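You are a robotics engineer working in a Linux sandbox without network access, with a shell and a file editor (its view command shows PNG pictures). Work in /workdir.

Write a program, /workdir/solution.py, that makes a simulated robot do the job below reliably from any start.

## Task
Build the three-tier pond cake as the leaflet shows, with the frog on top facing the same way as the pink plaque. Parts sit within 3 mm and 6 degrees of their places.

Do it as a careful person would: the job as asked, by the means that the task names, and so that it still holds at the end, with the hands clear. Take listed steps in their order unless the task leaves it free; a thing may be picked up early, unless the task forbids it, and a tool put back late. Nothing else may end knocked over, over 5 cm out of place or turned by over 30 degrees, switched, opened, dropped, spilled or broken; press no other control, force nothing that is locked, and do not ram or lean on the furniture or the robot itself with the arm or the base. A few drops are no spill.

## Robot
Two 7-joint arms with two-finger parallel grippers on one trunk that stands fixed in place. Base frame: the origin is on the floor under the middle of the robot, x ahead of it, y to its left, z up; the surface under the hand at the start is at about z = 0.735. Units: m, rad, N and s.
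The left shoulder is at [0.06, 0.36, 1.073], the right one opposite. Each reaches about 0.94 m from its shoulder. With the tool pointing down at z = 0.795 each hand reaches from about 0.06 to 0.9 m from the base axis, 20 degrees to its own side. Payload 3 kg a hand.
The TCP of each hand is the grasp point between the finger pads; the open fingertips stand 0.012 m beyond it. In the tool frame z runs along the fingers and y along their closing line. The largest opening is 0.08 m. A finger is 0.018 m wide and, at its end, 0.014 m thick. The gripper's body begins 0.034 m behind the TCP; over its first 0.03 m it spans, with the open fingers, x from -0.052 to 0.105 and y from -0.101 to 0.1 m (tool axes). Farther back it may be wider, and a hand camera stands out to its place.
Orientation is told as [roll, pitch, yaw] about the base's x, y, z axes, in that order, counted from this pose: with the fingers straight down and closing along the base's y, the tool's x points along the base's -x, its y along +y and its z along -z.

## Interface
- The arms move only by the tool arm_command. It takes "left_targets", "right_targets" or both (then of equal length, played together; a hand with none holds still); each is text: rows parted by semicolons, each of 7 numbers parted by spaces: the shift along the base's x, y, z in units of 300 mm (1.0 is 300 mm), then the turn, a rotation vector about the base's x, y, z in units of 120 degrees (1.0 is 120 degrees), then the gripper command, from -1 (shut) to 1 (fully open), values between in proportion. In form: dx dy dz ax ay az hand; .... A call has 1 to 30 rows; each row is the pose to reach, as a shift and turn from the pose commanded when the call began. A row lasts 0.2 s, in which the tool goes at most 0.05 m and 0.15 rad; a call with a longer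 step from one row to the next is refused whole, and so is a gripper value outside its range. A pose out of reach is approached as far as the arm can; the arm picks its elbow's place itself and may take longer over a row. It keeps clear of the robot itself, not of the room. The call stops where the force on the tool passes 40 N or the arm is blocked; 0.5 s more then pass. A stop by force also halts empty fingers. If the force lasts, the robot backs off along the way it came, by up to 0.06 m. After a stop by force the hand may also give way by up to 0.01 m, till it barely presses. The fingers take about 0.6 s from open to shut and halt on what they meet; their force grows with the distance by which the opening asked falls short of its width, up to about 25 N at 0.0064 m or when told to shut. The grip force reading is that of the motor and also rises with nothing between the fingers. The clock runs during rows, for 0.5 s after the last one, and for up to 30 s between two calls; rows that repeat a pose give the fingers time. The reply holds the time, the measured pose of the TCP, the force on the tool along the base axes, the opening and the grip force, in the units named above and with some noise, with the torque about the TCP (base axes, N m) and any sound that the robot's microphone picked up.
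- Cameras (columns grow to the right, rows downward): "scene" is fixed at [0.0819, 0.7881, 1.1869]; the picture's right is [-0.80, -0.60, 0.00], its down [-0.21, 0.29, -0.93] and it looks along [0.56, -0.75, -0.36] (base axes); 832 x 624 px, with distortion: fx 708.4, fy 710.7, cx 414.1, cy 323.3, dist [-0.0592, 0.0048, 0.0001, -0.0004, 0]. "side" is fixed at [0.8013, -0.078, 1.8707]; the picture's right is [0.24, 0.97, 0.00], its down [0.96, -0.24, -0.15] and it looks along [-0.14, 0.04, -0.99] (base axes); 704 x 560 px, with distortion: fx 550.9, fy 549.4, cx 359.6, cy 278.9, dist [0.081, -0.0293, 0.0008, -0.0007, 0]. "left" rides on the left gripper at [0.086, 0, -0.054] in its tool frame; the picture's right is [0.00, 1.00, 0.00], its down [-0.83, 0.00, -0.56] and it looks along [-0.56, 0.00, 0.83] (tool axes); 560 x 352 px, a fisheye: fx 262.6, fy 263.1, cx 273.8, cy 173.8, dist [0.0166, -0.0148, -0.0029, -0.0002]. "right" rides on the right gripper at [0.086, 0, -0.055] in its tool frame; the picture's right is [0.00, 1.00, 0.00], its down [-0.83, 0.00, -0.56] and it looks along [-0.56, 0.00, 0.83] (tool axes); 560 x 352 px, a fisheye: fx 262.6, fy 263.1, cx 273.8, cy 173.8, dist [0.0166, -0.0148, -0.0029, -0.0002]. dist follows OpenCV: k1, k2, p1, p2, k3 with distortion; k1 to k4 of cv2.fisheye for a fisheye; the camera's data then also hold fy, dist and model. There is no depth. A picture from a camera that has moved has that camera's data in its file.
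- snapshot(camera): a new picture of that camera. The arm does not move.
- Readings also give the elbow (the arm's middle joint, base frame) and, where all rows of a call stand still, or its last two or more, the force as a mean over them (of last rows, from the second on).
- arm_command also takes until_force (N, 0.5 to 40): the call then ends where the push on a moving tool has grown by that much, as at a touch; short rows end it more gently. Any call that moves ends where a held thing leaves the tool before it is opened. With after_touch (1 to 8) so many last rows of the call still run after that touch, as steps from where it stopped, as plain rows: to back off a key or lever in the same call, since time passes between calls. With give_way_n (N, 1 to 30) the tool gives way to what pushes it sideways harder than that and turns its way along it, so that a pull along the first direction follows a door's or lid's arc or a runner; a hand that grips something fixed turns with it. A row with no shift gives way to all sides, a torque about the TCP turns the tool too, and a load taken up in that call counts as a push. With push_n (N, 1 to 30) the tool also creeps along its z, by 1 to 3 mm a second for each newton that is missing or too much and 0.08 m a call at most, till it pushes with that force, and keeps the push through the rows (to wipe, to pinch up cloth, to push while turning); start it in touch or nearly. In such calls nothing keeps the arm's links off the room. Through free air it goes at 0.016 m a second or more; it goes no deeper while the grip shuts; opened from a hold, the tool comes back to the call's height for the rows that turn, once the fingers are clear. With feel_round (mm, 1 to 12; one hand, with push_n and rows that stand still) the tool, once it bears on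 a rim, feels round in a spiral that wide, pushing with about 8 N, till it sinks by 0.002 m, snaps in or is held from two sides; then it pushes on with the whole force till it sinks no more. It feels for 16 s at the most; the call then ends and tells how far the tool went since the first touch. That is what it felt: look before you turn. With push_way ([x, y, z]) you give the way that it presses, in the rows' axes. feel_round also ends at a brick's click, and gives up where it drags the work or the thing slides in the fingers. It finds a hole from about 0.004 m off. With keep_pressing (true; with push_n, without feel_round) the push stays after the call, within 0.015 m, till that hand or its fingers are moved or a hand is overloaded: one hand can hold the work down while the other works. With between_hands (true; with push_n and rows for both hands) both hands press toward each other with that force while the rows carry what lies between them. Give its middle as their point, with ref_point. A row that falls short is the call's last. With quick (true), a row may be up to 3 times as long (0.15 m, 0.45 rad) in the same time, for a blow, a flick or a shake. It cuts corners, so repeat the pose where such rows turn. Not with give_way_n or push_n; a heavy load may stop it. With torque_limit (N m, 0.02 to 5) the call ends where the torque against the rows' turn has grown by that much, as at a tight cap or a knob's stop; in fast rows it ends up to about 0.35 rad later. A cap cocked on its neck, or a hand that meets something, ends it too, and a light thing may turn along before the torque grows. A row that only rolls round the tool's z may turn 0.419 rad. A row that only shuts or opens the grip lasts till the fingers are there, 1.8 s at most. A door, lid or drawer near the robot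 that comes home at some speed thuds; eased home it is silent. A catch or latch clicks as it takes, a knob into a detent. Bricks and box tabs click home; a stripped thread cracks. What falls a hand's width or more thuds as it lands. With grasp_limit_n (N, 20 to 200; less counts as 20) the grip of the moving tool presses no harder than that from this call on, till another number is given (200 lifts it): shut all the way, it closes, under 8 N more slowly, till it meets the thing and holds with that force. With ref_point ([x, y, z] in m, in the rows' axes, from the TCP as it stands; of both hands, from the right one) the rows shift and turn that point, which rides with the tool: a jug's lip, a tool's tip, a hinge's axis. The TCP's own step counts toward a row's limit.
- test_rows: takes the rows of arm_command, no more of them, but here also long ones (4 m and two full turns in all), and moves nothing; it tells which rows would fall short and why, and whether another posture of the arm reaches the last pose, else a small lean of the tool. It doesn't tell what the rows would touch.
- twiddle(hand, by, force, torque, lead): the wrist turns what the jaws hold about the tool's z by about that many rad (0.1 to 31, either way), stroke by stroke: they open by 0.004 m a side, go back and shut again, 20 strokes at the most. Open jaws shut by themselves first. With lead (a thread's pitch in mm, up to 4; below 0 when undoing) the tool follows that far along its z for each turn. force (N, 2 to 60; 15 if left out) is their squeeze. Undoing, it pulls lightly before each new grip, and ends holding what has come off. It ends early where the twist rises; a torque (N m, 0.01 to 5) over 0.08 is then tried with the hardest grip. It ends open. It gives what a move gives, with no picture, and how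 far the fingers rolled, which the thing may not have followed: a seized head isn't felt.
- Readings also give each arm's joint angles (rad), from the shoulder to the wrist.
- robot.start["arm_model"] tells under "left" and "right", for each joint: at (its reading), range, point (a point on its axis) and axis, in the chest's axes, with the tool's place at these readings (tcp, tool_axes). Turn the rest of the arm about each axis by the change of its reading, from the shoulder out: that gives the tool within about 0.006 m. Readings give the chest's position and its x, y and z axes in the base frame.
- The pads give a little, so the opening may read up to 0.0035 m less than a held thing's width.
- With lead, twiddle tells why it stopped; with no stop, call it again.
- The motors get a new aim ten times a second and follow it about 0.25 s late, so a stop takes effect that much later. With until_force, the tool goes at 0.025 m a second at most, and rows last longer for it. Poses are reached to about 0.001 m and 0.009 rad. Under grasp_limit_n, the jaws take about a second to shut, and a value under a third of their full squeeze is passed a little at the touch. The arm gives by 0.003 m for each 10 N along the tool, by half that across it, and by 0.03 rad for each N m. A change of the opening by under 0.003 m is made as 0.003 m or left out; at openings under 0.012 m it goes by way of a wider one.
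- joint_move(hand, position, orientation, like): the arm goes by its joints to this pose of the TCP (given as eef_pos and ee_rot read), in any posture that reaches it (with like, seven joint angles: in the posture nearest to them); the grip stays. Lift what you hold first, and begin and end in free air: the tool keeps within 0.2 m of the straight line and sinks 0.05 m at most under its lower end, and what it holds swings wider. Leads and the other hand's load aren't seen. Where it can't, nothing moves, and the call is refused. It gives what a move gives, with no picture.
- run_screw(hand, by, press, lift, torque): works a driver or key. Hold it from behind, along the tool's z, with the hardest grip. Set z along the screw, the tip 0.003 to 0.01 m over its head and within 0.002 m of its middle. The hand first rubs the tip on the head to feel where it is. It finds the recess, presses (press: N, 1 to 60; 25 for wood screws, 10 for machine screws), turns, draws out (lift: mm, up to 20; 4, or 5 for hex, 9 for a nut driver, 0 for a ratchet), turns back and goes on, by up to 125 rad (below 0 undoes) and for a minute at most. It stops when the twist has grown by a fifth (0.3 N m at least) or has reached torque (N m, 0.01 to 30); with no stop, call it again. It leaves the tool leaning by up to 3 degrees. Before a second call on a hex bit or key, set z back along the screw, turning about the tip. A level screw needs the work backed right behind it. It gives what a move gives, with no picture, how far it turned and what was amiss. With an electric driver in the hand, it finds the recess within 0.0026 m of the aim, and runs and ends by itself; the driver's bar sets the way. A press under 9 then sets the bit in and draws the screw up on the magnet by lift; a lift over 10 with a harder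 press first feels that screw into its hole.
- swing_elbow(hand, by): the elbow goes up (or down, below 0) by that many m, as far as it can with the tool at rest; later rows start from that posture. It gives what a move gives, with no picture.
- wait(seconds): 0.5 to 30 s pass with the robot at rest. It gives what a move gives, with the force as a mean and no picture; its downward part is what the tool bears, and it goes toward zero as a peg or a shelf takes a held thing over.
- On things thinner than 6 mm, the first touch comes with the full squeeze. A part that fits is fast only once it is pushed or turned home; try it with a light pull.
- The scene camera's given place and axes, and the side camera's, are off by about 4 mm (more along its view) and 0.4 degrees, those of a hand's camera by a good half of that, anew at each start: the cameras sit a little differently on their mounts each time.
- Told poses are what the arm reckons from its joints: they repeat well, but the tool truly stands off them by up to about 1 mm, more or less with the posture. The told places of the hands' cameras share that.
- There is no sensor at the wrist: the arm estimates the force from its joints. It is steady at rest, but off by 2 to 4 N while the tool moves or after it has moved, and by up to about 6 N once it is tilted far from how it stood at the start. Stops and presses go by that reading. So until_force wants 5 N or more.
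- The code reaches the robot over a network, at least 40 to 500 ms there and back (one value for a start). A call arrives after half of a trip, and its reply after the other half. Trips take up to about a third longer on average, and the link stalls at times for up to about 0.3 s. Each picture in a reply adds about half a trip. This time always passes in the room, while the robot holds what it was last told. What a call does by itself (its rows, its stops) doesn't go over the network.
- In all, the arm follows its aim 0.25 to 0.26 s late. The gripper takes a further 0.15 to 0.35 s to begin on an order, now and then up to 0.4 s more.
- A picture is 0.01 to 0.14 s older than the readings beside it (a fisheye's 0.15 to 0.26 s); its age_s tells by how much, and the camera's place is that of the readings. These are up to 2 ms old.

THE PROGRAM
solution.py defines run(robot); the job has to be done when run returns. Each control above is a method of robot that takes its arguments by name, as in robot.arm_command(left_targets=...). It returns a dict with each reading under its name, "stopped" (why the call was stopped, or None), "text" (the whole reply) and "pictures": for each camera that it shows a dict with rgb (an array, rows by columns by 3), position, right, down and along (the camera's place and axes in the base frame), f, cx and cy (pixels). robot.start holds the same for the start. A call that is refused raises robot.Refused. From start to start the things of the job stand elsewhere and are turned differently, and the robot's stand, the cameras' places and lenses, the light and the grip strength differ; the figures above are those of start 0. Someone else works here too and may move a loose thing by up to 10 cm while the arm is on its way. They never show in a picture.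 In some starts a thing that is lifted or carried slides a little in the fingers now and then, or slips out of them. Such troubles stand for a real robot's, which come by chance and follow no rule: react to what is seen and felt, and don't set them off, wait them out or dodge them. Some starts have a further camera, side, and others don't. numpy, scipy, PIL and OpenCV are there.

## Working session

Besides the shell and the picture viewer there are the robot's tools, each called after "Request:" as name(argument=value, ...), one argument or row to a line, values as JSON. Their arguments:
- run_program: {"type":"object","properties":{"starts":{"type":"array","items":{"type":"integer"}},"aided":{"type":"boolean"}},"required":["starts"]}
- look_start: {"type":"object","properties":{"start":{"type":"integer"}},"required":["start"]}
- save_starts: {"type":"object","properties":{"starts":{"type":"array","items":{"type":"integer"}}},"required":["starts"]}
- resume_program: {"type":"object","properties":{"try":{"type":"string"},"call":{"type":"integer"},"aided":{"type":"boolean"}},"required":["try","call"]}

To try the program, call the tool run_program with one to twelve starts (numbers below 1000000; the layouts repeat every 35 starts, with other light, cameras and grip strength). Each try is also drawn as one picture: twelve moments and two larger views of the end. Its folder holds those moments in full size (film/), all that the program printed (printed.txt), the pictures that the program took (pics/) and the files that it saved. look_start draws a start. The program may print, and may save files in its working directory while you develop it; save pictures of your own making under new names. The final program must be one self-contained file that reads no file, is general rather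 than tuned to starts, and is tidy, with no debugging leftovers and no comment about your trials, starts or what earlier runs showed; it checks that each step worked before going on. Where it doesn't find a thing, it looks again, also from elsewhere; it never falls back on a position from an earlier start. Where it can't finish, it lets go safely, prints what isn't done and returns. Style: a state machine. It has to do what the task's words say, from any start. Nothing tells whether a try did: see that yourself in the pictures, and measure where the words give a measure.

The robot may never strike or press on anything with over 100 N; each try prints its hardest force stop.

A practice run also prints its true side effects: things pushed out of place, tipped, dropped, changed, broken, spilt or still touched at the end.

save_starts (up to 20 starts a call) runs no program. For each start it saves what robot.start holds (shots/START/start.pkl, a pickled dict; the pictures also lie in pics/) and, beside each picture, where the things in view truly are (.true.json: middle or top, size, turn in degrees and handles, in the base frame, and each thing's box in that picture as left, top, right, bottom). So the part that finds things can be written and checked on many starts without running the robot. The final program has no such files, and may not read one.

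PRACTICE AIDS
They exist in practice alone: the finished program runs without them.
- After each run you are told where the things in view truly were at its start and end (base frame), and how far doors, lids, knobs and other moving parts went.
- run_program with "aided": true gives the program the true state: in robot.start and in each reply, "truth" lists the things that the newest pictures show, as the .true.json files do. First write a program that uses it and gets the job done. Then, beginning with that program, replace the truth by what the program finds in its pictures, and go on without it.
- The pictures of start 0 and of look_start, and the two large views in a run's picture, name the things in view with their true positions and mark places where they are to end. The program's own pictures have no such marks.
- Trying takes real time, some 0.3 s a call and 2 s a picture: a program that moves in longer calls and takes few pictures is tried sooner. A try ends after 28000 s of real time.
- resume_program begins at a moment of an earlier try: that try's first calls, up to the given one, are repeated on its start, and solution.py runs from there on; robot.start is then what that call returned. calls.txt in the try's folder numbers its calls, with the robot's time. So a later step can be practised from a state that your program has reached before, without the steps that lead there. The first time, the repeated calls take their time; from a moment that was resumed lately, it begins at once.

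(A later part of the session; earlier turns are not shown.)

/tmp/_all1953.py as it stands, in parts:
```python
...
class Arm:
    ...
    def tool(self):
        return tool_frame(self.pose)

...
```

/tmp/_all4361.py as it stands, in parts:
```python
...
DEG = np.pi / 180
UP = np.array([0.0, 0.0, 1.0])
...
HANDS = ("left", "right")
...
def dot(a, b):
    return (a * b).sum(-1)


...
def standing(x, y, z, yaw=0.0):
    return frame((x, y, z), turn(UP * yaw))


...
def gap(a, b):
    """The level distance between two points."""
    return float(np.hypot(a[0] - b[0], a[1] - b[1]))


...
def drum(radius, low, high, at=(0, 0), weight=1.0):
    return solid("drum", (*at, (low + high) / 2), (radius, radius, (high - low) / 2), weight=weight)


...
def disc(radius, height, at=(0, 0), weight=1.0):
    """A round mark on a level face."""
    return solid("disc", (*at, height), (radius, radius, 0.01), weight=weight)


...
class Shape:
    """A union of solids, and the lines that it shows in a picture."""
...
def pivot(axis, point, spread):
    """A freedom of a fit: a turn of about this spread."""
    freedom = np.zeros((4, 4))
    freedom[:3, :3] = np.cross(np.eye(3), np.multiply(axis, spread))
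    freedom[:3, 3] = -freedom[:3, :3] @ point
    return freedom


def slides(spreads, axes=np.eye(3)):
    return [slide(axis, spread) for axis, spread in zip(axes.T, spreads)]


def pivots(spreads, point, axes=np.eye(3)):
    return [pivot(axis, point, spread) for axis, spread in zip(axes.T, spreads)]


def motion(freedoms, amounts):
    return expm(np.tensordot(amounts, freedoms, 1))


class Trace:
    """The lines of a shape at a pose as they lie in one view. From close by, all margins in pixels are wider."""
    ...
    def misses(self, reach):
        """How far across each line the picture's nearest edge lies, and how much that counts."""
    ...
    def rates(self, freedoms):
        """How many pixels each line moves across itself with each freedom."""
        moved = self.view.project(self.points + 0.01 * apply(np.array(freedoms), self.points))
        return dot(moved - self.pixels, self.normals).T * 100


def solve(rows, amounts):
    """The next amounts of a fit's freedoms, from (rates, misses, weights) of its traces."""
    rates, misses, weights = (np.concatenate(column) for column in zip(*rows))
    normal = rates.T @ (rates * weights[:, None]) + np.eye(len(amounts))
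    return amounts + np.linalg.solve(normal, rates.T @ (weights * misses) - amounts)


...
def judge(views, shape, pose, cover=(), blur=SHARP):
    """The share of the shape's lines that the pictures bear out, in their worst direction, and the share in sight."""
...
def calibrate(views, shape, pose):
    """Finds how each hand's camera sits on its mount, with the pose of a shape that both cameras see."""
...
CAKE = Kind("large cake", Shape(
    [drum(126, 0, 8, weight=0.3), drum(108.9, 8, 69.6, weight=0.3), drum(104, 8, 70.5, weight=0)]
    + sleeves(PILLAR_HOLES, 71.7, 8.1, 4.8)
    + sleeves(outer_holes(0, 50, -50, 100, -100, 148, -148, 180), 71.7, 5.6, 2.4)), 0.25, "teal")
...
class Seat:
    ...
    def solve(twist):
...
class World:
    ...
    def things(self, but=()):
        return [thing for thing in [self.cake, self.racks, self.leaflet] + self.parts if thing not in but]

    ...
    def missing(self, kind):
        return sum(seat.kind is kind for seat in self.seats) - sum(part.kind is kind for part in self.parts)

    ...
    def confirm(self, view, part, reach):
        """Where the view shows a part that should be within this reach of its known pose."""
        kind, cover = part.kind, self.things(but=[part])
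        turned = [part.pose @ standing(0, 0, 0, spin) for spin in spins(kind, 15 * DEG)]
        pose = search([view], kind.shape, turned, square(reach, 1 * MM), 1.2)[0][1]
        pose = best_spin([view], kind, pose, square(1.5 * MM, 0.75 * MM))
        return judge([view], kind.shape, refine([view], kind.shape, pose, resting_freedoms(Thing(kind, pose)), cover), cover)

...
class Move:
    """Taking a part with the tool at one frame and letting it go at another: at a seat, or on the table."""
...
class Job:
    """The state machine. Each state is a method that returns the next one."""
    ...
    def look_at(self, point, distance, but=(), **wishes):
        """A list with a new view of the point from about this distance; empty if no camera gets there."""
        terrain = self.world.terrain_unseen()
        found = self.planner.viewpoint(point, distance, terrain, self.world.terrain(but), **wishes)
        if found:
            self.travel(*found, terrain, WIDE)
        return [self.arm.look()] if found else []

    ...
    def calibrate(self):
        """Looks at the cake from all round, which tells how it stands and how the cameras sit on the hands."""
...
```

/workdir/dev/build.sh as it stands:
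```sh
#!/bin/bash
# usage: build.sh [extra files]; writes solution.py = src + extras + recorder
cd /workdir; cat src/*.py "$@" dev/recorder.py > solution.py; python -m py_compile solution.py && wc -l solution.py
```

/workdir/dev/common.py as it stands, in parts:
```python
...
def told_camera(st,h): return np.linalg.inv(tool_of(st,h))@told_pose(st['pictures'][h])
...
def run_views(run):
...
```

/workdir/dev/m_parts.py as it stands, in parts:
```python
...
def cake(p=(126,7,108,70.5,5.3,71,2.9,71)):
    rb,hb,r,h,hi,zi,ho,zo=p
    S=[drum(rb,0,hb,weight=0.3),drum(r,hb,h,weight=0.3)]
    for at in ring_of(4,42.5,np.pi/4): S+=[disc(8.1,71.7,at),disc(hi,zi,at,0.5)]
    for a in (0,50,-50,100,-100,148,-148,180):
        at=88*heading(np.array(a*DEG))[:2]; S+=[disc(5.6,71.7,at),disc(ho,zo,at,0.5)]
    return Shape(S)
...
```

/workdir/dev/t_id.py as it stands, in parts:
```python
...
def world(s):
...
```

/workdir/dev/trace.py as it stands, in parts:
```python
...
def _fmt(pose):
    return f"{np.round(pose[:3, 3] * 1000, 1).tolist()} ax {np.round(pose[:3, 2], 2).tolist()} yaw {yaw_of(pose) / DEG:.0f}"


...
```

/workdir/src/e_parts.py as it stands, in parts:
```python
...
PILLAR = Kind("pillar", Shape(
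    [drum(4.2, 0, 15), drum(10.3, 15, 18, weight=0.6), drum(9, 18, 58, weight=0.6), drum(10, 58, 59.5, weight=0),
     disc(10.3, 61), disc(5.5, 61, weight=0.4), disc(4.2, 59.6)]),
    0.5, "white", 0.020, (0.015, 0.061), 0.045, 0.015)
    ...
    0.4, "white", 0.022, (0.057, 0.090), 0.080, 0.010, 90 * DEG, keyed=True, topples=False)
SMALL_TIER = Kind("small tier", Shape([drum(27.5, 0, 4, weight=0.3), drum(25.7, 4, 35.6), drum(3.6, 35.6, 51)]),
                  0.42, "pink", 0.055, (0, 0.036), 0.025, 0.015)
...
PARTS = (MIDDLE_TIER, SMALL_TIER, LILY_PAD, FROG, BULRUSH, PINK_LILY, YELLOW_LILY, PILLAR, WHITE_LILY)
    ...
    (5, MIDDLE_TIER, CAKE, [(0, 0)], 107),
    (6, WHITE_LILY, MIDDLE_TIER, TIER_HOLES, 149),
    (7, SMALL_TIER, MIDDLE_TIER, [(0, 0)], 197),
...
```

View /workdir/pics/tmp.png

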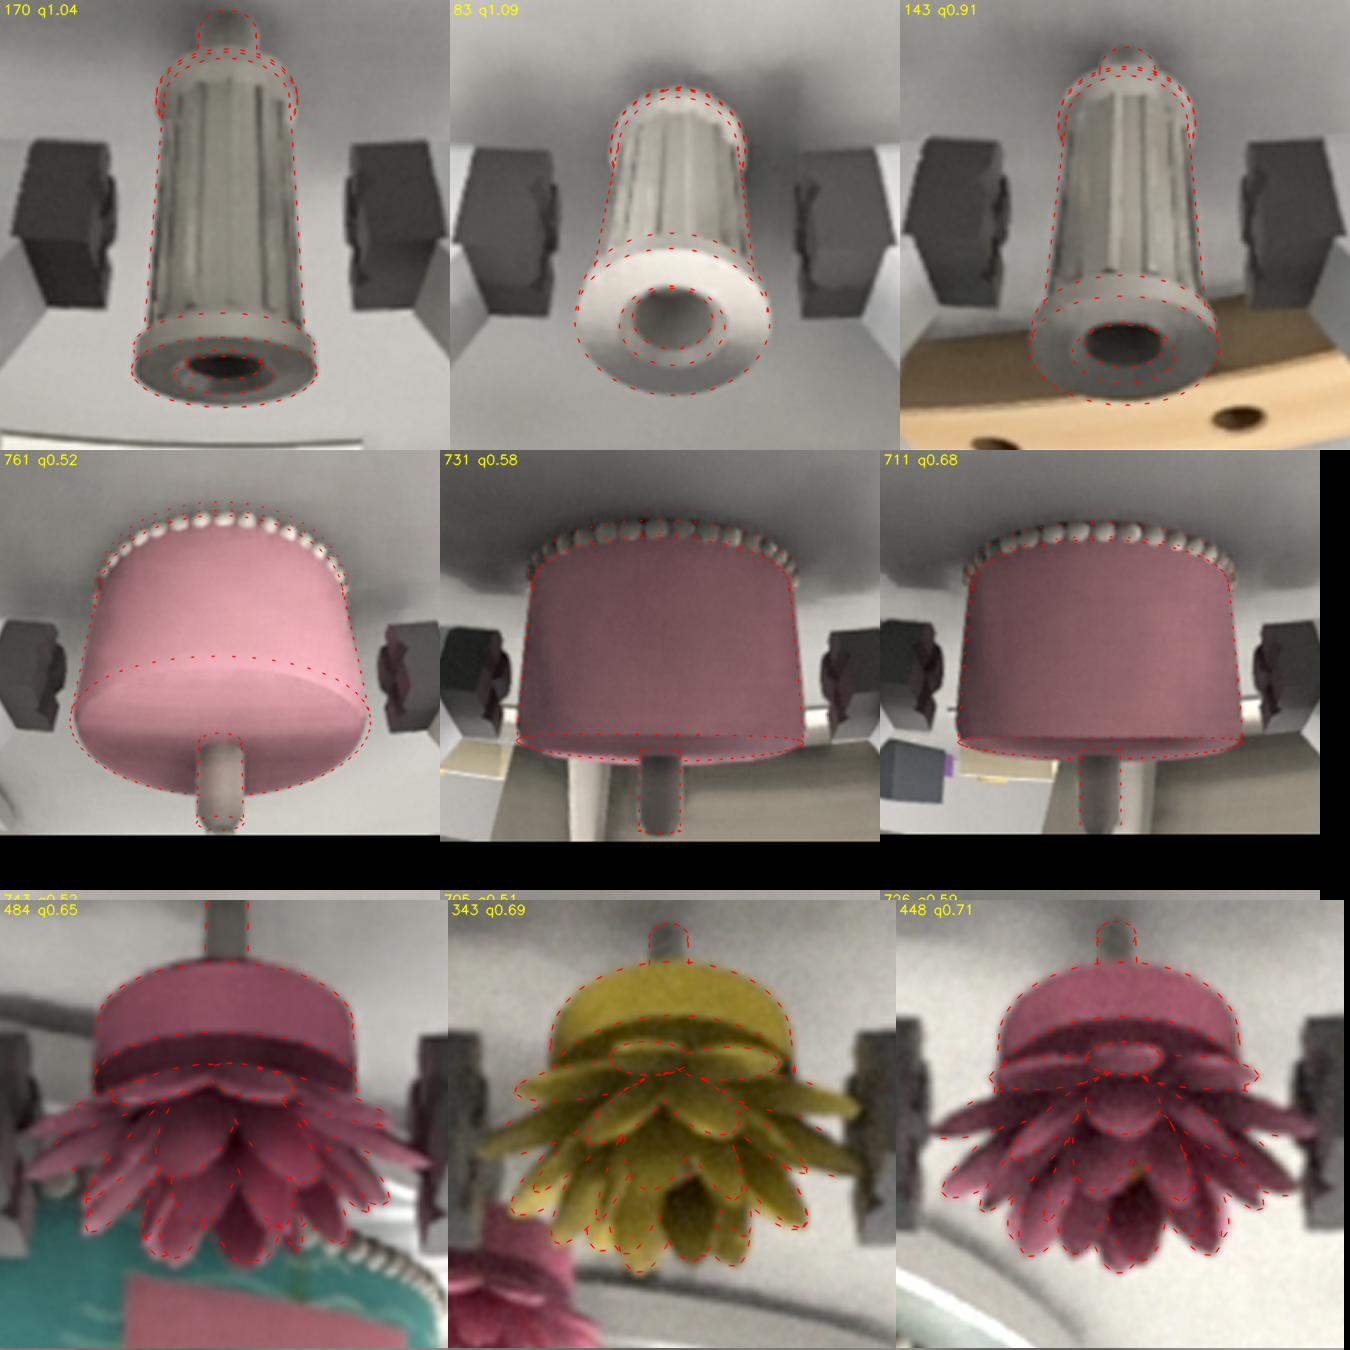

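```bash
cd /workdir/dev; export OPENBLAS_NUM_THREADS=1; cat > t_cal3.py <<'E'
from common import *
np.set_printoptions(precision=2,suppress=True,linewidth=200)
def joint(views,pose,cams,lens,covers={}):
    loose = slides([0.005] * 2) + [pivot(UP, pose[:3, 3], 2 * DEG)]
    play = slides([0.002, 0.002, 0.003]) + pivots([0.3 * DEG] * 3, np.zeros(3))
    a=np.zeros(3+2*10)
    for v in views:
        if not hasattr(v,'f0'): v.f0,v.b0,v.c0=v.focal.copy(),v.bend.copy(),v.centre.copy()
    for reach in (2.5,2,2,1.5,1.2,1,1):
        found=motion(loose,a[:3])@pose; rows=[]
        for v in views:
            o=3+10*HANDS.index(v.hand); v.pose=v.tool@cams[v.hand]@motion(play,a[o:o+6])
            v.focal=v.f0*(1+0.01*a[o+6]*lens[0]); v.bend=v.b0+[0,0,0,0.01*a[o+7]*lens[1],0]; v.centre=v.c0+a[o+8:o+10]*2*lens[2]
            t=Trace(v,CAKE.shape,found,covers.get(v.call,())); R=np.zeros((len(t.points),len(a)))
            R[:,np.r_[0:3,o:o+6]]=t.rates(loose+[-v.pose@f@np.linalg.inv(v.pose) for f in play])
            d=t.pixels-v.centre; rad=dot(d,t.normals)
            R[:,o+6]=rad*0.01*lens[0]; R[:,o+7]=rad*0.01*dot(d,d)/262**2*lens[1]; R[:,o+8:o+10]=t.normals*2*lens[2]
            rows.append((R,*t.misses(reach)))
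        a=solve(rows,a)
    m=np.concatenate([r[1] for r in rows]); w=np.concatenate([r[2] for r in rows])
    print('  ',len(views),lens,'rms %.3f'%np.sqrt((m*m*w).sum()/w.sum()),'w %.0f'%w.sum(),*[f"{h[0]} {a[o:o+6]*[2,2,3,.3,.3,.3]} f%{a[o+6]:.2f} k{a[o+7]:.2f} c{a[o+8:o+10]*2}" for h,o in zip(HANDS,(3,13))])
for run in sys.argv[1:]:
    V,L=run_views(run); s=int(run.split('start')[1]); V=list(V.values())
    cal=[v for v in V if v.tag[0][:5]=='calib']
    t=[t for t in (L[0][2].get('truth') or load_truth(s)) if 'large' in t['name']][0]
    true=standing(*t['centre'][:2],0.735,(t['yaw']-90)*DEG)
    for v in cal: v.pose=v.told
    pose,M=calibrate(cal,CAKE.shape,true); cams={h:told_camera(L[0][2],h)@M[h] for h in HANDS}
    oth=[v for v in V if v not in cal and gap(v.eye,true[:3,3])<0.35 and judge([v],CAKE.shape,pose).shown>0.3][:50]
    covers={v.call:v.things[3:] for v in oth if hasattr(v,'things')}
    print(run)
    for lens in ((0,0,0),(1,0,0),(1,1,1)): joint(cal+oth,pose,cams,lens,covers)
E
python t_cal3.py 015_start0 014_start1 2>&1 | tail -20
```

```text
015_start0
   56 (0, 0, 0) rms 0.639 w 8130 l [ 0.04  0.34 -0.2   0.02  0.01 -0.09] f%0.00 k0.00 c[0. 0.] r [-0.52 -0.48 -0.33 -0.2   0.13 -0.03] f%0.00 k0.00 c[0. 0.]
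   56 (1, 0, 0) rms 0.638 w 8136 l [ 0.07  0.38  0.23  0.03  0.   -0.09] f%-0.23 k0.00 c[0. 0.] r [-0.44 -0.49 -0.07 -0.2   0.11 -0.03] f%-0.13 k0.00 c[0. 0.]
   56 (1, 1, 1) rms 0.623 w 8237 l [ 0.04  0.5  -0.48 -0.73  0.31 -0.09] f%0.45 k-0.73 c[1.4 3.5] r [-0.4  -0.69 -0.69 -0.14  0.47 -0.04] f%0.46 k-0.59 c[ 1.64 -0.51]
014_start1
   38 (0, 0, 0) rms 0.647 w 5729 l [-0.23  0.23 -0.95  0.01  0.03 -0.01] f%0.00 k0.00 c[0. 0.] r [-0.21  0.18 -0.61  0.01  0.07 -0.09] f%0.00 k0.00 c[0. 0.]
   38 (1, 0, 0) rms 0.648 w 5727 l [-0.22  0.23 -0.97  0.01  0.02 -0.01] f%0.01 k0.00 c[0. 0.] r [-0.15  0.24 -0.11  0.03  0.06 -0.09] f%-0.22 k0.00 c[0. 0.]
   38 (1, 1, 1) rms 0.641 w 5773 l [-0.5   0.09 -2.   -0.25 -0.34 -0.02] f%0.74 k-0.63 c[-1.95  0.9 ] r [-0.19  0.34 -0.56 -0.24  0.04 -0.09] f%0.08 k-0.25 c[-0.14  1.28]
```

```bash
cd /workdir; python - <<'E'
p='src/e_parts.py'; s=open(p).read()
s=s.replace('''    [drum(4.2, 0, 15), drum(10.3, 15, 18, weight=0.6), drum(9, 18, 58, weight=0.6), drum(10, 58, 59.5, weight=0),
     disc(10.3, 61), disc(5.5, 61, weight=0.4), disc(4.2, 59.6)]),''','''    [drum(4.5, 0, 15), drum(10.3, 15, 17.5, weight=0.6), drum(9.2, 17.5, 57, weight=0.6), drum(10, 57, 58.5, weight=0),
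     disc(10.3, 57, weight=0.5), disc(10.3, 60), disc(5.6, 60, weight=0.4), disc(4.2, 58.7)]),''')
s=s.replace("Shape([drum(27.5, 0, 4, weight=0.3), drum(25.7, 4, 35.6), drum(3.6, 35.6, 51)])","Shape([drum(27.5, 0, 3, weight=0.15), drum(26, 3, 34.3), drum(3.7, 34.3, 50)])")
s=s.replace("TIER_HOLES, 149)","TIER_HOLES, 147)")
open(p,'w').write(s)
E
cat > dev/survey_close.py <<'E'


def _stop(self):
    for t in self.world.parts: print("PART", t.kind.name, _fmt(t.pose))
    first = int(self.world.cake.pose[0, 3] * 1e5) % 3
    for kind in PARTS[first::3]:
        for part in [p for p in self.world.parts if p.kind is kind][:1]:
            self.move = Move(0, "left", part, None, None, 0.08)
            self.robot.tag = ("close", kind.name)
            for yaw in (0, 120, -120, 60):
                try:
                    for view in self.look_at(part.middle, 0.125 if kind.topples else 0.17, but=[part], yaw=yaw * DEG):
                        part.pose = self.world.confirm(view, part, 0.004).pose
                except Trouble as e:
                    print(e)
    print("\n" * 3 + "." * 1500)
    print("MISSING", {k.name: self.world.missing(k) for k in PARTS if self.world.missing(k)})
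    self.report = lambda: None
    return self.finish
Job.plan = _stop
E
sed -i 's/    print("\\n" \* 3 + "\." \* 1500)//' dev/survey_close.py; dev/build.sh dev/trace.py dev/survey_close.py
```

```text
1945 solution.py
```

Request:
run_program(
  starts=[2,5,6,7,12,13,14,15,16,22,26,27],
)

```text
start 2: the program ran to its end; ended at 256 s after 147 calls; force stops 0; side effects: none; picture: runs/016_start2/film.png
truly, at the start (base frame, m): large show cake middle [0.569, 0.025, 0.771], turned -87.0 degrees; cake pillar middle [0.521, 0.382, 0.765], turned 123.0 degrees; cake pillar middle [0.69, 0.277, 0.765], turned -103.0 degrees; cake pillar middle [0.407, 0.308, 0.765], turned -160.0 degrees; cake pillar middle [0.4, 0.242, 0.765], turned -100.0 degrees; middle cake tier middle [0.57, 0.251, 0.787], turned 94.0 degrees; small cake tier middle [0.761, 0.207, 0.76], turned 25.0 degrees; lily pad middle [0.408, 0.398, 0.742], turned 122.0 degrees; sugar frog middle [0.431, -0.348, 0.754], turned 123.0 degrees; white sugar lily middle [0.459, -0.463, 0.753], turned -31.0 degrees; pink sugar lily middle [0.413, -0.287, 0.755], turned 177.0 degrees; yellow sugar lily middle [0.432, -0.166, 0.755], turned 160.0 degrees; white sugar lily middle [0.732, -0.342, 0.753], turned 166.0 degrees; yellow sugar lily middle [0.747, 0.1, 0.755], turned -88.0 degrees; white sugar lily middle [0.476, -0.216, 0.753], turned 26.0 degrees; pink sugar lily middle [0.397, -0.229, 0.755], turned 57.0 degrees
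truly, at the end (base frame, m): large show cake middle [0.569, 0.025, 0.771], turned -87.0 degrees; cake pillar middle [0.521, 0.382, 0.765], turned 123.0 degrees; cake pillar middle [0.69, 0.277, 0.765], turned -103.0 degrees; cake pillar middle [0.407, 0.308, 0.765], turned -160.0 degrees; cake pillar middle [0.4, 0.242, 0.765], turned -100.0 degrees; middle cake tier middle [0.57, 0.251, 0.787], turned 94.0 degrees; small cake tier middle [0.761, 0.207, 0.76], turned 25.0 degrees; lily pad middle [0.408, 0.398, 0.742], turned 122.0 degrees; sugar frog middle [0.431, -0.348, 0.754], turned 123.0 degrees; white sugar lily middle [0.459, -0.463, 0.753], turned -31.0 degrees; pink sugar lily middle [0.413, -0.287, 0.755], turned 177.0 degrees; yellow sugar lily middle [0.432, -0.166, 0.755], turned 160.0 degrees; white sugar lily middle [0.732, -0.342, 0.753], turned 166.0 degrees; yellow sugar lily middle [0.747, 0.1, 0.755], turned -88.0 degrees; white sugar lily middle [0.476, -0.216, 0.753], turned 26.0 degrees; pink sugar lily middle [0.397, -0.229, 0.755], turned 57.0 degrees
49.3, 735.0] ax [0.0, 0.0, 1.0] yaw 94
PART small tier [762.0, 206.4, 735.0] ax [0.0, 0.0, 1.0] yaw -0
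PART lily pad [410.0, 396.5, 735.0] ax [0.0, 0.0, 1.0] yaw -0
PART frog [430.0, -348.2, 735.0] ax [0.0, 0.0, 1.0] yaw 34
PART bulrush [648.7, -234.2, 741.0] ax [0.0, 0.0, 1.0] yaw -0
PART bulrush [648.8, -298.1, 741.0] ax [0.0, 0.0, 1.0] yaw -0
PART bulrush [649.2, -362.2, 741.0] ax [0.0, 0.0, 1.0] yaw 0
PART pink lily [692.0, -146.3, 748.5] ax [0.88, -0.47, -0.0] yaw -118
PART pink lily [396.3, -228.9, 735.0] ax [0.0, 0.0, 1.0] yaw 165
PART pink lily [413.1, -288.0, 735.0] ax [0.0, 0.0, 1.0] yaw 105
PART yellow lily [431.9, -166.1, 735.0] ax [0.0, 0.0, 1.0] yaw 88
PART yellow lily [747.6, 100.8, 735.0] ax [0.0, 0.0, 1.0] yaw -160
PART pillar [521.7, 381.8, 735.0] ax [0.0, 0.0, 1.0] yaw 0
PART pillar [408.8, 307.8, 735.0] ax [0.0, 0.0, 1.0] yaw 0
PART pillar [690.8, 275.5, 735.0] ax [0.0, 0.0, 1.0] yaw -0
PART pillar [400.7, 241.4, 735.0] ax [0.0, 0.0, 1.0] yaw 0
PART white lily [475.6, -215.7, 735.0] ax [0.0, 0.0, 1.0] yaw -46
PART white lily [730.0, -384.4, 735.0] ax [0.0, 0.0, 1.0] yaw 97
PART white lily [731.9, -341.1, 735.0] ax [0.0, 0.0, 1.0] yaw -87
PART white lily [458.2, -462.3, 735.0] ax [0.0, 0.0, 1.0] yaw -103
    confirm lily pad q 1.03 shown 1.00 d [-1.4, 1.6, -0.0] foot [-1.4, 1.6, -0.0] lean 0.0 spin -0
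    confirm lily pad q 1.07 shown 1.00 d [0.1, 0.6, -0.0] foot [0.1, 0.6, -0.0] lean 0.0 spin -0
    confirm lily pad q 1.00 shown 1.00 d [0.4, -0.3, -0.0] foot [0.4, -0.3, -0.0] lean 0.0 spin -0
    confirm lily pad q 1.05 shown 1.00 d [-0.1, -0.2, -0.0] foot [-0.1, -0.2, -0.0] lean 0.0 spin -0
    confirm pink lily q 0.50 shown 1.00 d [-0.1, 0.3, -0.0] foot [-0.0, 0.5, -0.0] lean 0.4 spin -0
    confirm pink lily q 0.63 shown 1.00 d [-0.4, 0.2, -0.0] foot [-0.4, 0.2, -0.0] lean 0.0 spin -1
    confirm pink lily q 0.68 shown 1.00 d [-0.3, -0.6, 0.0] foot [-0.4, -0.7, 0.0] lean 0.3 spin 1
    confirm pink lily q 0.46 shown 1.00 d [1.0, 0.6, -0.0] foot [0.9, 0.4, -0.0] lean 0.4 spin 110
    confirm white lily q 0.67 shown 1.00 d [0.3, -0.3, 0.0] foot [0.3, -0.3, 0.0] lean 0.0 spin 0
    confirm white lily q 0.54 shown 1.00 d [-1.7, 1.1, 0.0] foot [-1.7, 1.1, 0.0] lean 0.0 spin -1
    confirm white lily q 0.65 shown 1.00 d [-0.2, -1.9, -0.0] foot [-0.2, -1.9, -0.0] lean 0.0 spin 0
    confirm white lily q 0.59 shown 1.00 d [1.6, 1.0, 0.0] foot [1.6, 1.0, 0.0] lean 0.0 spin 0
MISSING {}
[146 t253 cpu22] finish 
calls 148 wall 395 in calls 370

start 5: the program ran to its end; ended at 202 s after 122 calls; force stops 0; side effects: none; picture: runs/016_start5/film.png
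truly, at the start (base frame, m): large show cake middle [0.58, -0.077, 0.771], turned -90.0 degrees; cake pillar middle [0.403, 0.227, 0.765], turned -119.0 degrees; cake pillar middle [0.55, 0.212, 0.745], turned -75.0 degrees; cake pillar middle [0.391, 0.045, 0.765], turned -112.0 degrees; cake pillar middle [0.562, 0.151, 0.765], turned 100.0 degrees; middle cake tier middle [0.815, 0.129, 0.787], turned 0.0 degrees; small cake tier middle [0.691, 0.166, 0.76], turned -49.0 degrees; lily pad middle [0.42, 0.304, 0.742], turned 51.0 degrees; sugar frog middle [0.388, -0.147, 0.754], turned 154.0 degrees; white sugar lily middle [0.6, -0.545, 0.753], turned -145.0 degrees; pink sugar lily middle [0.398, -0.339, 0.755], turned -132.0 degrees; yellow sugar lily middle [0.423, -0.505, 0.755], turned 14.0 degrees; white sugar lily middle [0.391, -0.257, 0.753], turned 20.0 degrees; yellow sugar lily middle [0.464, -0.283, 0.755], turned 168.0 degrees; white sugar lily middle [0.497, -0.236, 0.753], turned 29.0 degrees; pink sugar lily middle [0.484, -0.422, 0.755], turned -105.0 degrees
truly, at the end (base frame, m): large show cake middle [0.58, -0.077, 0.771], turned -90.0 degrees; cake pillar middle [0.403, 0.227, 0.765], turned -119.0 degrees; cake pillar middle [0.55, 0.212, 0.745], turned -75.0 degrees; cake pillar middle [0.391, 0.045, 0.765], turned -112.0 degrees; cake pillar middle [0.562, 0.151, 0.765], turned 100.0 degrees; middle cake tier middle [0.815, 0.129, 0.787], turned 0.0 degrees; small cake tier middle [0.691, 0.166, 0.76], turned -49.0 degrees; lily pad middle [0.42, 0.304, 0.742], turned 51.0 degrees; sugar frog middle [0.388, -0.147, 0.754], turned 154.0 degrees; white sugar lily middle [0.6, -0.545, 0.753], turned -145.0 degrees; pink sugar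 lily middle [0.398, -0.339, 0.755], turned -132.0 degrees; yellow sugar lily middle [0.423, -0.505, 0.755], turned 14.0 degrees; white sugar lily middle [0.391, -0.257, 0.753], turned 20.0 degrees; yellow sugar lily middle [0.464, -0.283, 0.755], turned 168.0 degrees; white sugar lily middle [0.497, -0.236, 0.753], turned 29.0 degrees; pink sugar lily middle [0.484, -0.422, 0.755], turned -105.0 degrees
RT middle tier [813.8, 130.7, 735.0] ax [0.0, 0.0, 1.0] yaw 0
PART small tier [692.2, 166.7, 735.0] ax [0.0, 0.0, 1.0] yaw -0
PART lily pad [419.7, 302.9, 735.0] ax [0.0, 0.0, 1.0] yaw -0
PART frog [387.8, -148.0, 735.0] ax [0.0, 0.0, 1.0] yaw 66
PART bulrush [648.7, -332.8, 741.0] ax [0.0, 0.0, 1.0] yaw -0
PART bulrush [647.7, -397.3, 741.0] ax [0.0, 0.0, 1.0] yaw -0
PART bulrush [647.8, -461.0, 741.0] ax [0.0, 0.0, 1.0] yaw -0
PART pink lily [399.0, -339.3, 735.0] ax [0.0, 0.0, 1.0] yaw 156
PART pink lily [484.9, -422.3, 735.0] ax [0.0, 0.0, 1.0] yaw -178
PART pink lily [751.3, 19.8, 735.0] ax [0.0, 0.0, 1.0] yaw 161
PART yellow lily [465.1, -282.6, 735.0] ax [0.0, 0.0, 1.0] yaw 96
PART yellow lily [423.6, -505.1, 735.0] ax [0.0, 0.0, 1.0] yaw 122
PART pillar [404.4, 227.5, 735.0] ax [0.0, 0.0, 1.0] yaw 0
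PART pillar [562.5, 149.4, 735.0] ax [0.0, 0.0, 1.0] yaw -0
PART pillar [391.3, 44.9, 735.0] ax [0.0, 0.0, 1.0] yaw 0
PART pillar [521.5, 203.6, 745.0] ax [0.97, 0.25, -0.0] yaw 105
PART white lily [601.1, -544.1, 735.0] ax [0.0, 0.0, 1.0] yaw 143
PART white lily [418.7, -461.6, 735.0] ax [0.0, 0.0, 1.0] yaw -162
PART white lily [392.0, -256.6, 735.0] ax [0.0, 0.0, 1.0] yaw -51
PART white lily [497.7, -235.9, 735.0] ax [0.0, 0.0, 1.0] yaw 137
    confirm middle tier q 0.93 shown 0.94 d [0.7, -1.6, 0.0] foot [0.7, -1.6, 0.0] lean 0.0 spin 0
    confirm middle tier q 0.94 shown 1.00 d [1.1, 0.1, -0.0] foot [1.1, 0.1, -0.0] lean 0.0 spin 0
    confirm middle tier q 1.19 shown 1.00 d [-0.3, 0.2, -0.0] foot [-0.3, 0.2, -0.0] lean 0.0 spin -0
    confirm middle tier q 0.88 shown 0.92 d [-0.5, -0.6, 0.0] foot [-0.5, -0.6, 0.0] lean 0.0 spin 0
    confirm frog q 0.80 shown 1.00 d [0.7, 0.0, 0.0] foot [0.7, 0.0, 0.0] lean 0.0 spin -1
    confirm frog q 0.89 shown 1.00 d [-0.9, 0.9, 0.0] foot [-0.9, 0.9, 0.0] lean 0.0 spin 0
    confirm frog q 0.77 shown 1.00 d [-0.8, -0.9, 0.0] foot [-0.8, -0.9, 0.0] lean 0.0 spin 1
    confirm frog q 0.80 shown 1.00 d [1.1, 0.8, 0.0] foot [1.1, 0.8, 0.0] lean 0.0 spin -1
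    confirm yellow lily q 0.69 shown 1.00 d [-0.2, -0.5, 0.0] foot [-0.2, -0.5, 0.0] lean 0.0 spin 0
    confirm yellow lily q 0.76 shown 1.00 d [-1.6, 1.0, 0.0] foot [-1.6, 1.0, 0.0] lean 0.0 spin -0
    confirm yellow lily q 0.80 shown 1.00 d [0.4, -2.0, 0.0] foot [0.4, -2.0, 0.0] lean 0.0 spin 0
    confirm yellow lily q 0.73 shown 1.00 d [0.7, 2.2, 0.0] foot [0.7, 2.2, 0.0] lean 0.0 spin 0
MISSING {}
[121 t200 cpu24] finish 
calls 123 wall 368 in calls 338

start 6: the program ran to its end; ended at 222 s after 113 calls; force stops 0; side effects: none; picture: runs/016_start6/film.png
truly, at the start (base frame, m): large show cake middle [0.662, -0.042, 0.771], turned -91.0 degrees; cake pillar middle [0.641, 0.355, 0.765], turned 66.0 degrees; cake pillar middle [0.644, 0.264, 0.765], turned -130.0 degrees; cake pillar middle [0.484, 0.12, 0.765], turned 177.0 degrees; cake pillar middle [0.506, 0.252, 0.765], turned 53.0 degrees; middle cake tier middle [0.751, 0.218, 0.787], turned -87.0 degrees; small cake tier middle [0.938, 0.319, 0.76], turned 151.0 degrees; lily pad middle [0.509, 0.399, 0.742], turned 102.0 degrees; sugar frog middle [0.491, -0.023, 0.754], turned 128.0 degrees; white sugar lily middle [0.798, -0.201, 0.746], turned 94.0 degrees; pink sugar lily middle [0.491, -0.133, 0.755], turned 67.0 degrees; yellow sugar lily middle [0.67, -0.504, 0.755], turned -39.0 degrees; white sugar lily middle [0.507, -0.306, 0.753], turned -170.0 degrees; yellow sugar lily middle [0.501, -0.376, 0.755], turned 9.0 degrees; white sugar lily middle [0.61, -0.522, 0.746], turned -70.0 degrees; pink sugar lily middle [0.803, -0.266, 0.755], turned -121.0 degrees
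truly, at the end (base frame, m): large show cake middle [0.662, -0.042, 0.771], turned -91.0 degrees; cake pillar middle [0.641, 0.355, 0.765], turned 66.0 degrees; cake pillar middle [0.644, 0.264, 0.765], turned -130.0 degrees; cake pillar middle [0.484, 0.12, 0.765], turned 177.0 degrees; cake pillar middle [0.506, 0.252, 0.765], turned 53.0 degrees; middle cake tier middle [0.751, 0.218, 0.787], turned -87.0 degrees; small cake tier middle [0.938, 0.319, 0.76], turned 151.0 degrees; lily pad middle [0.509, 0.399, 0.742], turned 102.0 degrees; sugar frog middle [0.491, -0.023, 0.754], turned 128.0 degrees; white sugar lily middle [0.798, -0.201, 0.746], turned 94.0 degrees; pink sugar lily middle [0.491, -0.133, 0.755], turned 67.0 degrees; yellow sugar lily middle [0.67, -0.504, 0.755], turned -39.0 degrees; white sugar lily middle [0.507, -0.306, 0.753], turned -170.0 degrees; yellow sugar lily middle [0.501, -0.376, 0.755], turned 9.0 degrees; white sugar lily middle [0.61, -0.522, 0.746], turned -70.0 degrees; pink sugar lily middle [0.803, -0.266, 0.755], turned -121.0 degrees
 [0.95, 0.3, 0.0] yaw -73
PART middle tier [751.9, 218.5, 735.0] ax [0.0, 0.0, 1.0] yaw 2
PART small tier [937.6, 318.6, 735.0] ax [0.0, 0.0, 1.0] yaw -0
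PART lily pad [509.4, 397.2, 735.0] ax [0.0, 0.0, 1.0] yaw -0
PART frog [490.8, -22.9, 735.0] ax [0.0, 0.0, 1.0] yaw 38
PART bulrush [749.3, -283.3, 741.0] ax [0.0, 0.0, 1.0] yaw -0
PART bulrush [749.5, -410.9, 741.0] ax [0.0, 0.0, 1.0] yaw 0
PART bulrush [749.0, -347.5, 741.0] ax [0.0, 0.0, 1.0] yaw 0
PART pink lily [803.2, -265.1, 735.0] ax [0.0, 0.0, 1.0] yaw 167
PART pink lily [504.4, -460.7, 735.0] ax [0.0, 0.0, 1.0] yaw 103
PART pink lily [491.2, -131.6, 735.0] ax [0.0, 0.0, 1.0] yaw 176
PART yellow lily [670.3, -504.1, 735.0] ax [0.0, 0.0, 1.0] yaw 69
PART yellow lily [501.4, -374.5, 735.0] ax [0.0, 0.0, 1.0] yaw 116
PART pillar [506.8, 251.2, 735.0] ax [0.0, 0.0, 1.0] yaw 0
PART pillar [641.2, 354.2, 735.0] ax [0.0, 0.0, 1.0] yaw 0
PART pillar [643.4, 262.8, 735.0] ax [0.0, 0.0, 1.0] yaw 0
PART pillar [485.8, 120.3, 735.0] ax [0.0, 0.0, 1.0] yaw -0
PART white lily [555.6, -223.1, 735.0] ax [0.0, 0.0, 1.0] yaw 77
PART white lily [507.5, -305.3, 735.0] ax [0.0, 0.0, 1.0] yaw 117
PART white lily [782.3, -202.2, 746.0] ax [1.0, 0.06, 0.0] yaw -87
PART white lily [596.5, -526.5, 746.0] ax [0.95, 0.3, 0.0] yaw -73
    confirm small tier q 0.57 shown 1.00 d [1.6, 0.3, 0.0] foot [1.6, 0.3, 0.0] lean 0.0 spin -0
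    confirm small tier q 1.01 shown 1.00 d [-0.7, 0.2, -0.0] foot [-0.7, 0.2, -0.0] lean 0.0 spin -1
    confirm small tier q 1.00 shown 1.00 d [0.1, 0.1, -0.0] foot [0.1, 0.1, -0.0] lean 0.0 spin -1
    confirm small tier q 0.66 shown 1.00 d [0.5, 0.2, 0.0] foot [0.5, 0.2, 0.0] lean 0.0 spin -0
    confirm bulrush q 0.99 shown 1.00 d [0.1, 0.7, 0.0] foot [0.1, 0.7, 0.0] lean 0.0 spin 0
    confirm bulrush q 1.19 shown 1.00 d [-0.5, 0.3, 0.0] foot [-0.5, 0.3, 0.0] lean 0.0 spin 0
    confirm bulrush q 1.24 shown 1.00 d [0.1, -0.8, 0.0] foot [0.1, -0.8, 0.0] lean 0.0 spin 0
    confirm bulrush q 1.00 shown 0.99 d [0.2, 0.9, 0.0] foot [0.2, 0.9, 0.0] lean 0.0 spin 0
    confirm pillar q 1.03 shown 1.00 d [-0.3, 0.1, 0.0] foot [-0.3, 0.1, 0.0] lean 0.0 spin 0
    confirm pillar q 1.12 shown 1.00 d [-0.5, 0.1, 0.0] foot [-0.5, 0.1, 0.0] lean 0.0 spin 0
    confirm pillar q 1.17 shown 1.00 d [0.0, -0.4, 0.0] foot [0.0, -0.4, 0.0] lean 0.0 spin 0
    confirm pillar q 1.18 shown 1.00 d [0.0, 0.5, 0.0] foot [0.0, 0.5, 0.0] lean 0.0 spin 0
MISSING {}
[112 t218 cpu22] finish 
calls 114 wall 381 in calls 350

start 7: the program ran to its end; ended at 87 s after 60 calls; force stops 0; side effects: none; picture: runs/016_start7/film.png
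truly, at the start (base frame, m): large show cake middle [0.733, -0.091, 0.771], turned -89.0 degrees; cake pillar middle [0.66, 0.374, 0.765], turned -162.0 degrees; cake pillar middle [0.681, 0.124, 0.765], turned -164.0 degrees; cake pillar middle [0.549, 0.097, 0.765], turned 157.0 degrees; cake pillar middle [0.945, 0.319, 0.765], turned -65.0 degrees; middle cake tier middle [0.917, 0.161, 0.787], turned 157.0 degrees; small cake tier middle [0.809, 0.335, 0.76], turned 121.0 degrees; lily pad middle [0.551, 0.184, 0.742], turned -165.0 degrees; sugar frog middle [0.54, -0.26, 0.754], turned 40.0 degrees; white sugar lily middle [0.563, -0.157, 0.753], turned -82.0 degrees; pink sugar lily middle [0.625, -0.342, 0.755], turned 154.0 degrees; yellow sugar lily middle [0.795, -0.504, 0.755], turned -26.0 degrees; white sugar lily middle [0.606, -0.268, 0.753], turned 179.0 degrees; yellow sugar lily middle [0.568, -0.507, 0.755], turned 108.0 degrees; white sugar lily middle [0.577, -0.452, 0.753], turned 77.0 degrees; pink sugar lily middle [0.735, -0.553, 0.755], turned 108.0 degrees
truly, at the end (base frame, m): large show cake middle [0.733, -0.091, 0.771], turned -89.0 degrees; cake pillar middle [0.66, 0.374, 0.765], turned -162.0 degrees; cake pillar middle [0.681, 0.124, 0.765], turned -164.0 degrees; cake pillar middle [0.549, 0.097, 0.765], turned 157.0 degrees; cake pillar middle [0.945, 0.319, 0.765], turned -65.0 degrees; middle cake tier middle [0.917, 0.161, 0.787], turned 157.0 degrees; small cake tier middle [0.809, 0.335, 0.76], turned 121.0 degrees; lily pad middle [0.551, 0.184, 0.742], turned -165.0 degrees; sugar frog middle [0.54, -0.26, 0.754], turned 40.0 degrees; white sugar lily middle [0.563, -0.157, 0.753], turned -82.0 degrees; pink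 sugar lily middle [0.625, -0.342, 0.755], turned 154.0 degrees; yellow sugar lily middle [0.795, -0.504, 0.755], turned -26.0 degrees; white sugar lily middle [0.606, -0.268, 0.753], turned 179.0 degrees; yellow sugar lily middle [0.568, -0.507, 0.755], turned 108.0 degrees; white sugar lily middle [0.577, -0.452, 0.753], turned 77.0 degrees; pink sugar lily middle [0.735, -0.553, 0.755], turned 108.0 degrees
ree way for the right arm
[38 t58 cpu6] recover 
[39 t59 cpu6] survey 
Setback: there is no free way for the right arm
[39 t59 cpu6] recover 
[40 t60 cpu6] survey 
Setback: there is no free way for the right arm
[40 t60 cpu6] recover 
[41 t62 cpu6] survey 
Setback: there is no free way for the right arm
[41 t62 cpu6] recover 
[42 t63 cpu6] survey 
Setback: there is no free way for the right arm
[42 t63 cpu6] recover 
[43 t64 cpu6] survey 
Setback: there is no free way for the right arm
[43 t64 cpu6] recover 
[44 t66 cpu6] survey 
Setback: there is no free way for the right arm
[44 t66 cpu7] recover 
[45 t67 cpu7] survey 
Setback: there is no free way for the right arm
[45 t67 cpu7] recover 
[46 t68 cpu7] survey 
Setback: there is no free way for the right arm
[46 t68 cpu7] recover 
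[47 t70 cpu7] survey 
Setback: there is no free way for the right arm
[47 t70 cpu7] recover 
[48 t71 cpu7] survey 
Setback: there is no free way for the right arm
[48 t71 cpu7] recover 
[49 t72 cpu7] survey 
Setback: there is no free way for the right arm
[49 t72 cpu7] recover 
[50 t74 cpu7] survey 
Setback: there is no free way for the right arm
[50 t74 cpu7] recover 
[51 t75 cpu7] survey 
Setback: there is no free way for the right arm
[51 t75 cpu8] recover 
[52 t77 cpu8] survey 
Setback: there is no free way for the right arm
[52 t77 cpu8] recover 
[53 t78 cpu8] survey 
Setback: there is no free way for the right arm
[53 t78 cpu8] recover 
[54 t79 cpu8] survey 
Setback: there is no free way for the right arm
[54 t79 cpu8] recover 
[55 t81 cpu8] survey 
Setback: there is no free way for the right arm
[55 t81 cpu8] recover 
[56 t82 cpu8] survey 
Setback: there is no free way for the right arm
[56 t82 cpu8] recover 
[57 t83 cpu8] finish 
Setback: there is no free way for the right arm
[57 t83 cpu8] recover 
[58 t85 cpu8] finish 
Setback: there is no free way for the right arm
[58 t85 cpu9] recover 
[59 t86 cpu9] finish 
Setback: there is no free way for the right arm
[59 t86 cpu9] recover 
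[60 t87 cpu9] finish 
Setback: there is no free way for the right arm
Not done: pillar (step 2), pillar (step 2), pillar (step 2), pillar (step 2), bulrush (step 3), bulrush (step 3), bulrush (step 3), pink lily (step 4), pink lily (step 4), pink lily (step 4), yellow lily (step 4), yellow lily (step 4), middle tier (step 5), white lily (step 6), white lily (step 6), white lily (step 6), white lily (step 6), small tier (step 7), lily pad (step 8), frog (step 9).
calls 61 wall 144 in calls 131

start 12: the program ran to its end; ended at 204 s after 115 calls; force stops 0; side effects: none; picture: runs/016_start12/film.png
truly, at the start (base frame, m): large show cake middle [0.585, -0.03, 0.771], turned -90.0 degrees; cake pillar middle [0.743, 0.197, 0.765], turned -9.0 degrees; cake pillar middle [0.408, 0.176, 0.765], turned -128.0 degrees; cake pillar middle [0.427, 0.106, 0.765], turned -149.0 degrees; cake pillar middle [0.762, 0.05, 0.765], turned 148.0 degrees; middle cake tier middle [0.593, 0.233, 0.787], turned -2.0 degrees; small cake tier middle [0.839, 0.185, 0.76], turned 140.0 degrees; lily pad middle [0.637, 0.383, 0.742], turned 8.0 degrees; sugar frog middle [0.419, -0.166, 0.754], turned -5.0 degrees; white sugar lily middle [0.419, -0.082, 0.753], turned 178.0 degrees; pink sugar lily middle [0.448, -0.421, 0.755], turned 133.0 degrees; yellow sugar lily middle [0.413, -0.244, 0.755], turned -101.0 degrees; white sugar lily middle [0.647, -0.516, 0.753], turned 157.0 degrees; yellow sugar lily middle [0.416, -0.491, 0.755], turned -63.0 degrees; white sugar lily middle [0.413, -0.039, 0.753], turned -70.0 degrees; pink sugar lily middle [0.585, -0.347, 0.761], turned -90.0 degrees
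truly, at the end (base frame, m): large show cake middle [0.585, -0.03, 0.771], turned -90.0 degrees; cake pillar middle [0.743, 0.197, 0.765], turned -9.0 degrees; cake pillar middle [0.408, 0.176, 0.765], turned -128.0 degrees; cake pillar middle [0.427, 0.106, 0.765], turned -149.0 degrees; cake pillar middle [0.762, 0.05, 0.765], turned 148.0 degrees; middle cake tier middle [0.593, 0.233, 0.787], turned -2.0 degrees; small cake tier middle [0.839, 0.185, 0.76], turned 140.0 degrees; lily pad middle [0.637, 0.383, 0.742], turned 8.0 degrees; sugar frog middle [0.464, -0.202, 0.754], turned -7.0 degrees; white sugar lily middle [0.419, -0.082, 0.753], turned 178.0 degrees; pink sugar lily middle [0.448, -0.421, 0.755], turned 133.0 degrees; yellow sugar lily middle [0.413, -0.244, 0.755], turned -101.0 degrees; white sugar lily middle [0.647, -0.516, 0.753], turned 157.0 degrees; yellow sugar lily middle [0.416, -0.491, 0.755], turned -63.0 degrees; white sugar lily middle [0.413, -0.039, 0.753], turned -70.0 degrees; pink sugar lily middle [0.585, -0.347, 0.761], turned -90.0 degrees
RT middle tier [591.8, 231.2, 735.0] ax [0.0, 0.0, 1.0] yaw 0
PART small tier [838.5, 183.5, 735.0] ax [0.0, 0.0, 1.0] yaw -0
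PART lily pad [637.3, 383.4, 735.0] ax [0.0, 0.0, 1.0] yaw -0
PART frog [418.1, -165.6, 735.0] ax [0.0, 0.0, 1.0] yaw -96
PART bulrush [648.8, -347.1, 741.0] ax [0.0, 0.0, 1.0] yaw 0
PART bulrush [648.6, -410.9, 741.0] ax [0.0, 0.0, 1.0] yaw -0
PART bulrush [648.6, -282.2, 741.0] ax [0.0, 0.0, 1.0] yaw 0
PART pink lily [700.7, -193.7, 735.0] ax [0.0, 0.0, 1.0] yaw -168
PART pink lily [449.2, -420.8, 735.0] ax [0.0, 0.0, 1.0] yaw -120
PART pink lily [586.0, -346.9, 741.0] ax [0.0, 0.0, 1.0] yaw 18
PART yellow lily [413.7, -243.6, 735.0] ax [0.0, 0.0, 1.0] yaw -173
PART yellow lily [415.9, -491.2, 735.0] ax [0.0, 0.0, 1.0] yaw 45
PART pillar [408.6, 176.4, 735.0] ax [0.0, 0.0, 1.0] yaw 0
PART pillar [427.3, 105.6, 735.0] ax [0.0, 0.0, 1.0] yaw 0
PART pillar [762.3, 49.7, 735.0] ax [0.0, 0.0, 1.0] yaw 0
PART pillar [741.5, 198.8, 735.0] ax [0.0, 0.0, 1.0] yaw 0
PART white lily [419.6, -81.7, 735.0] ax [0.0, 0.0, 1.0] yaw 105
PART white lily [647.3, -515.0, 735.0] ax [0.0, 0.0, 1.0] yaw 85
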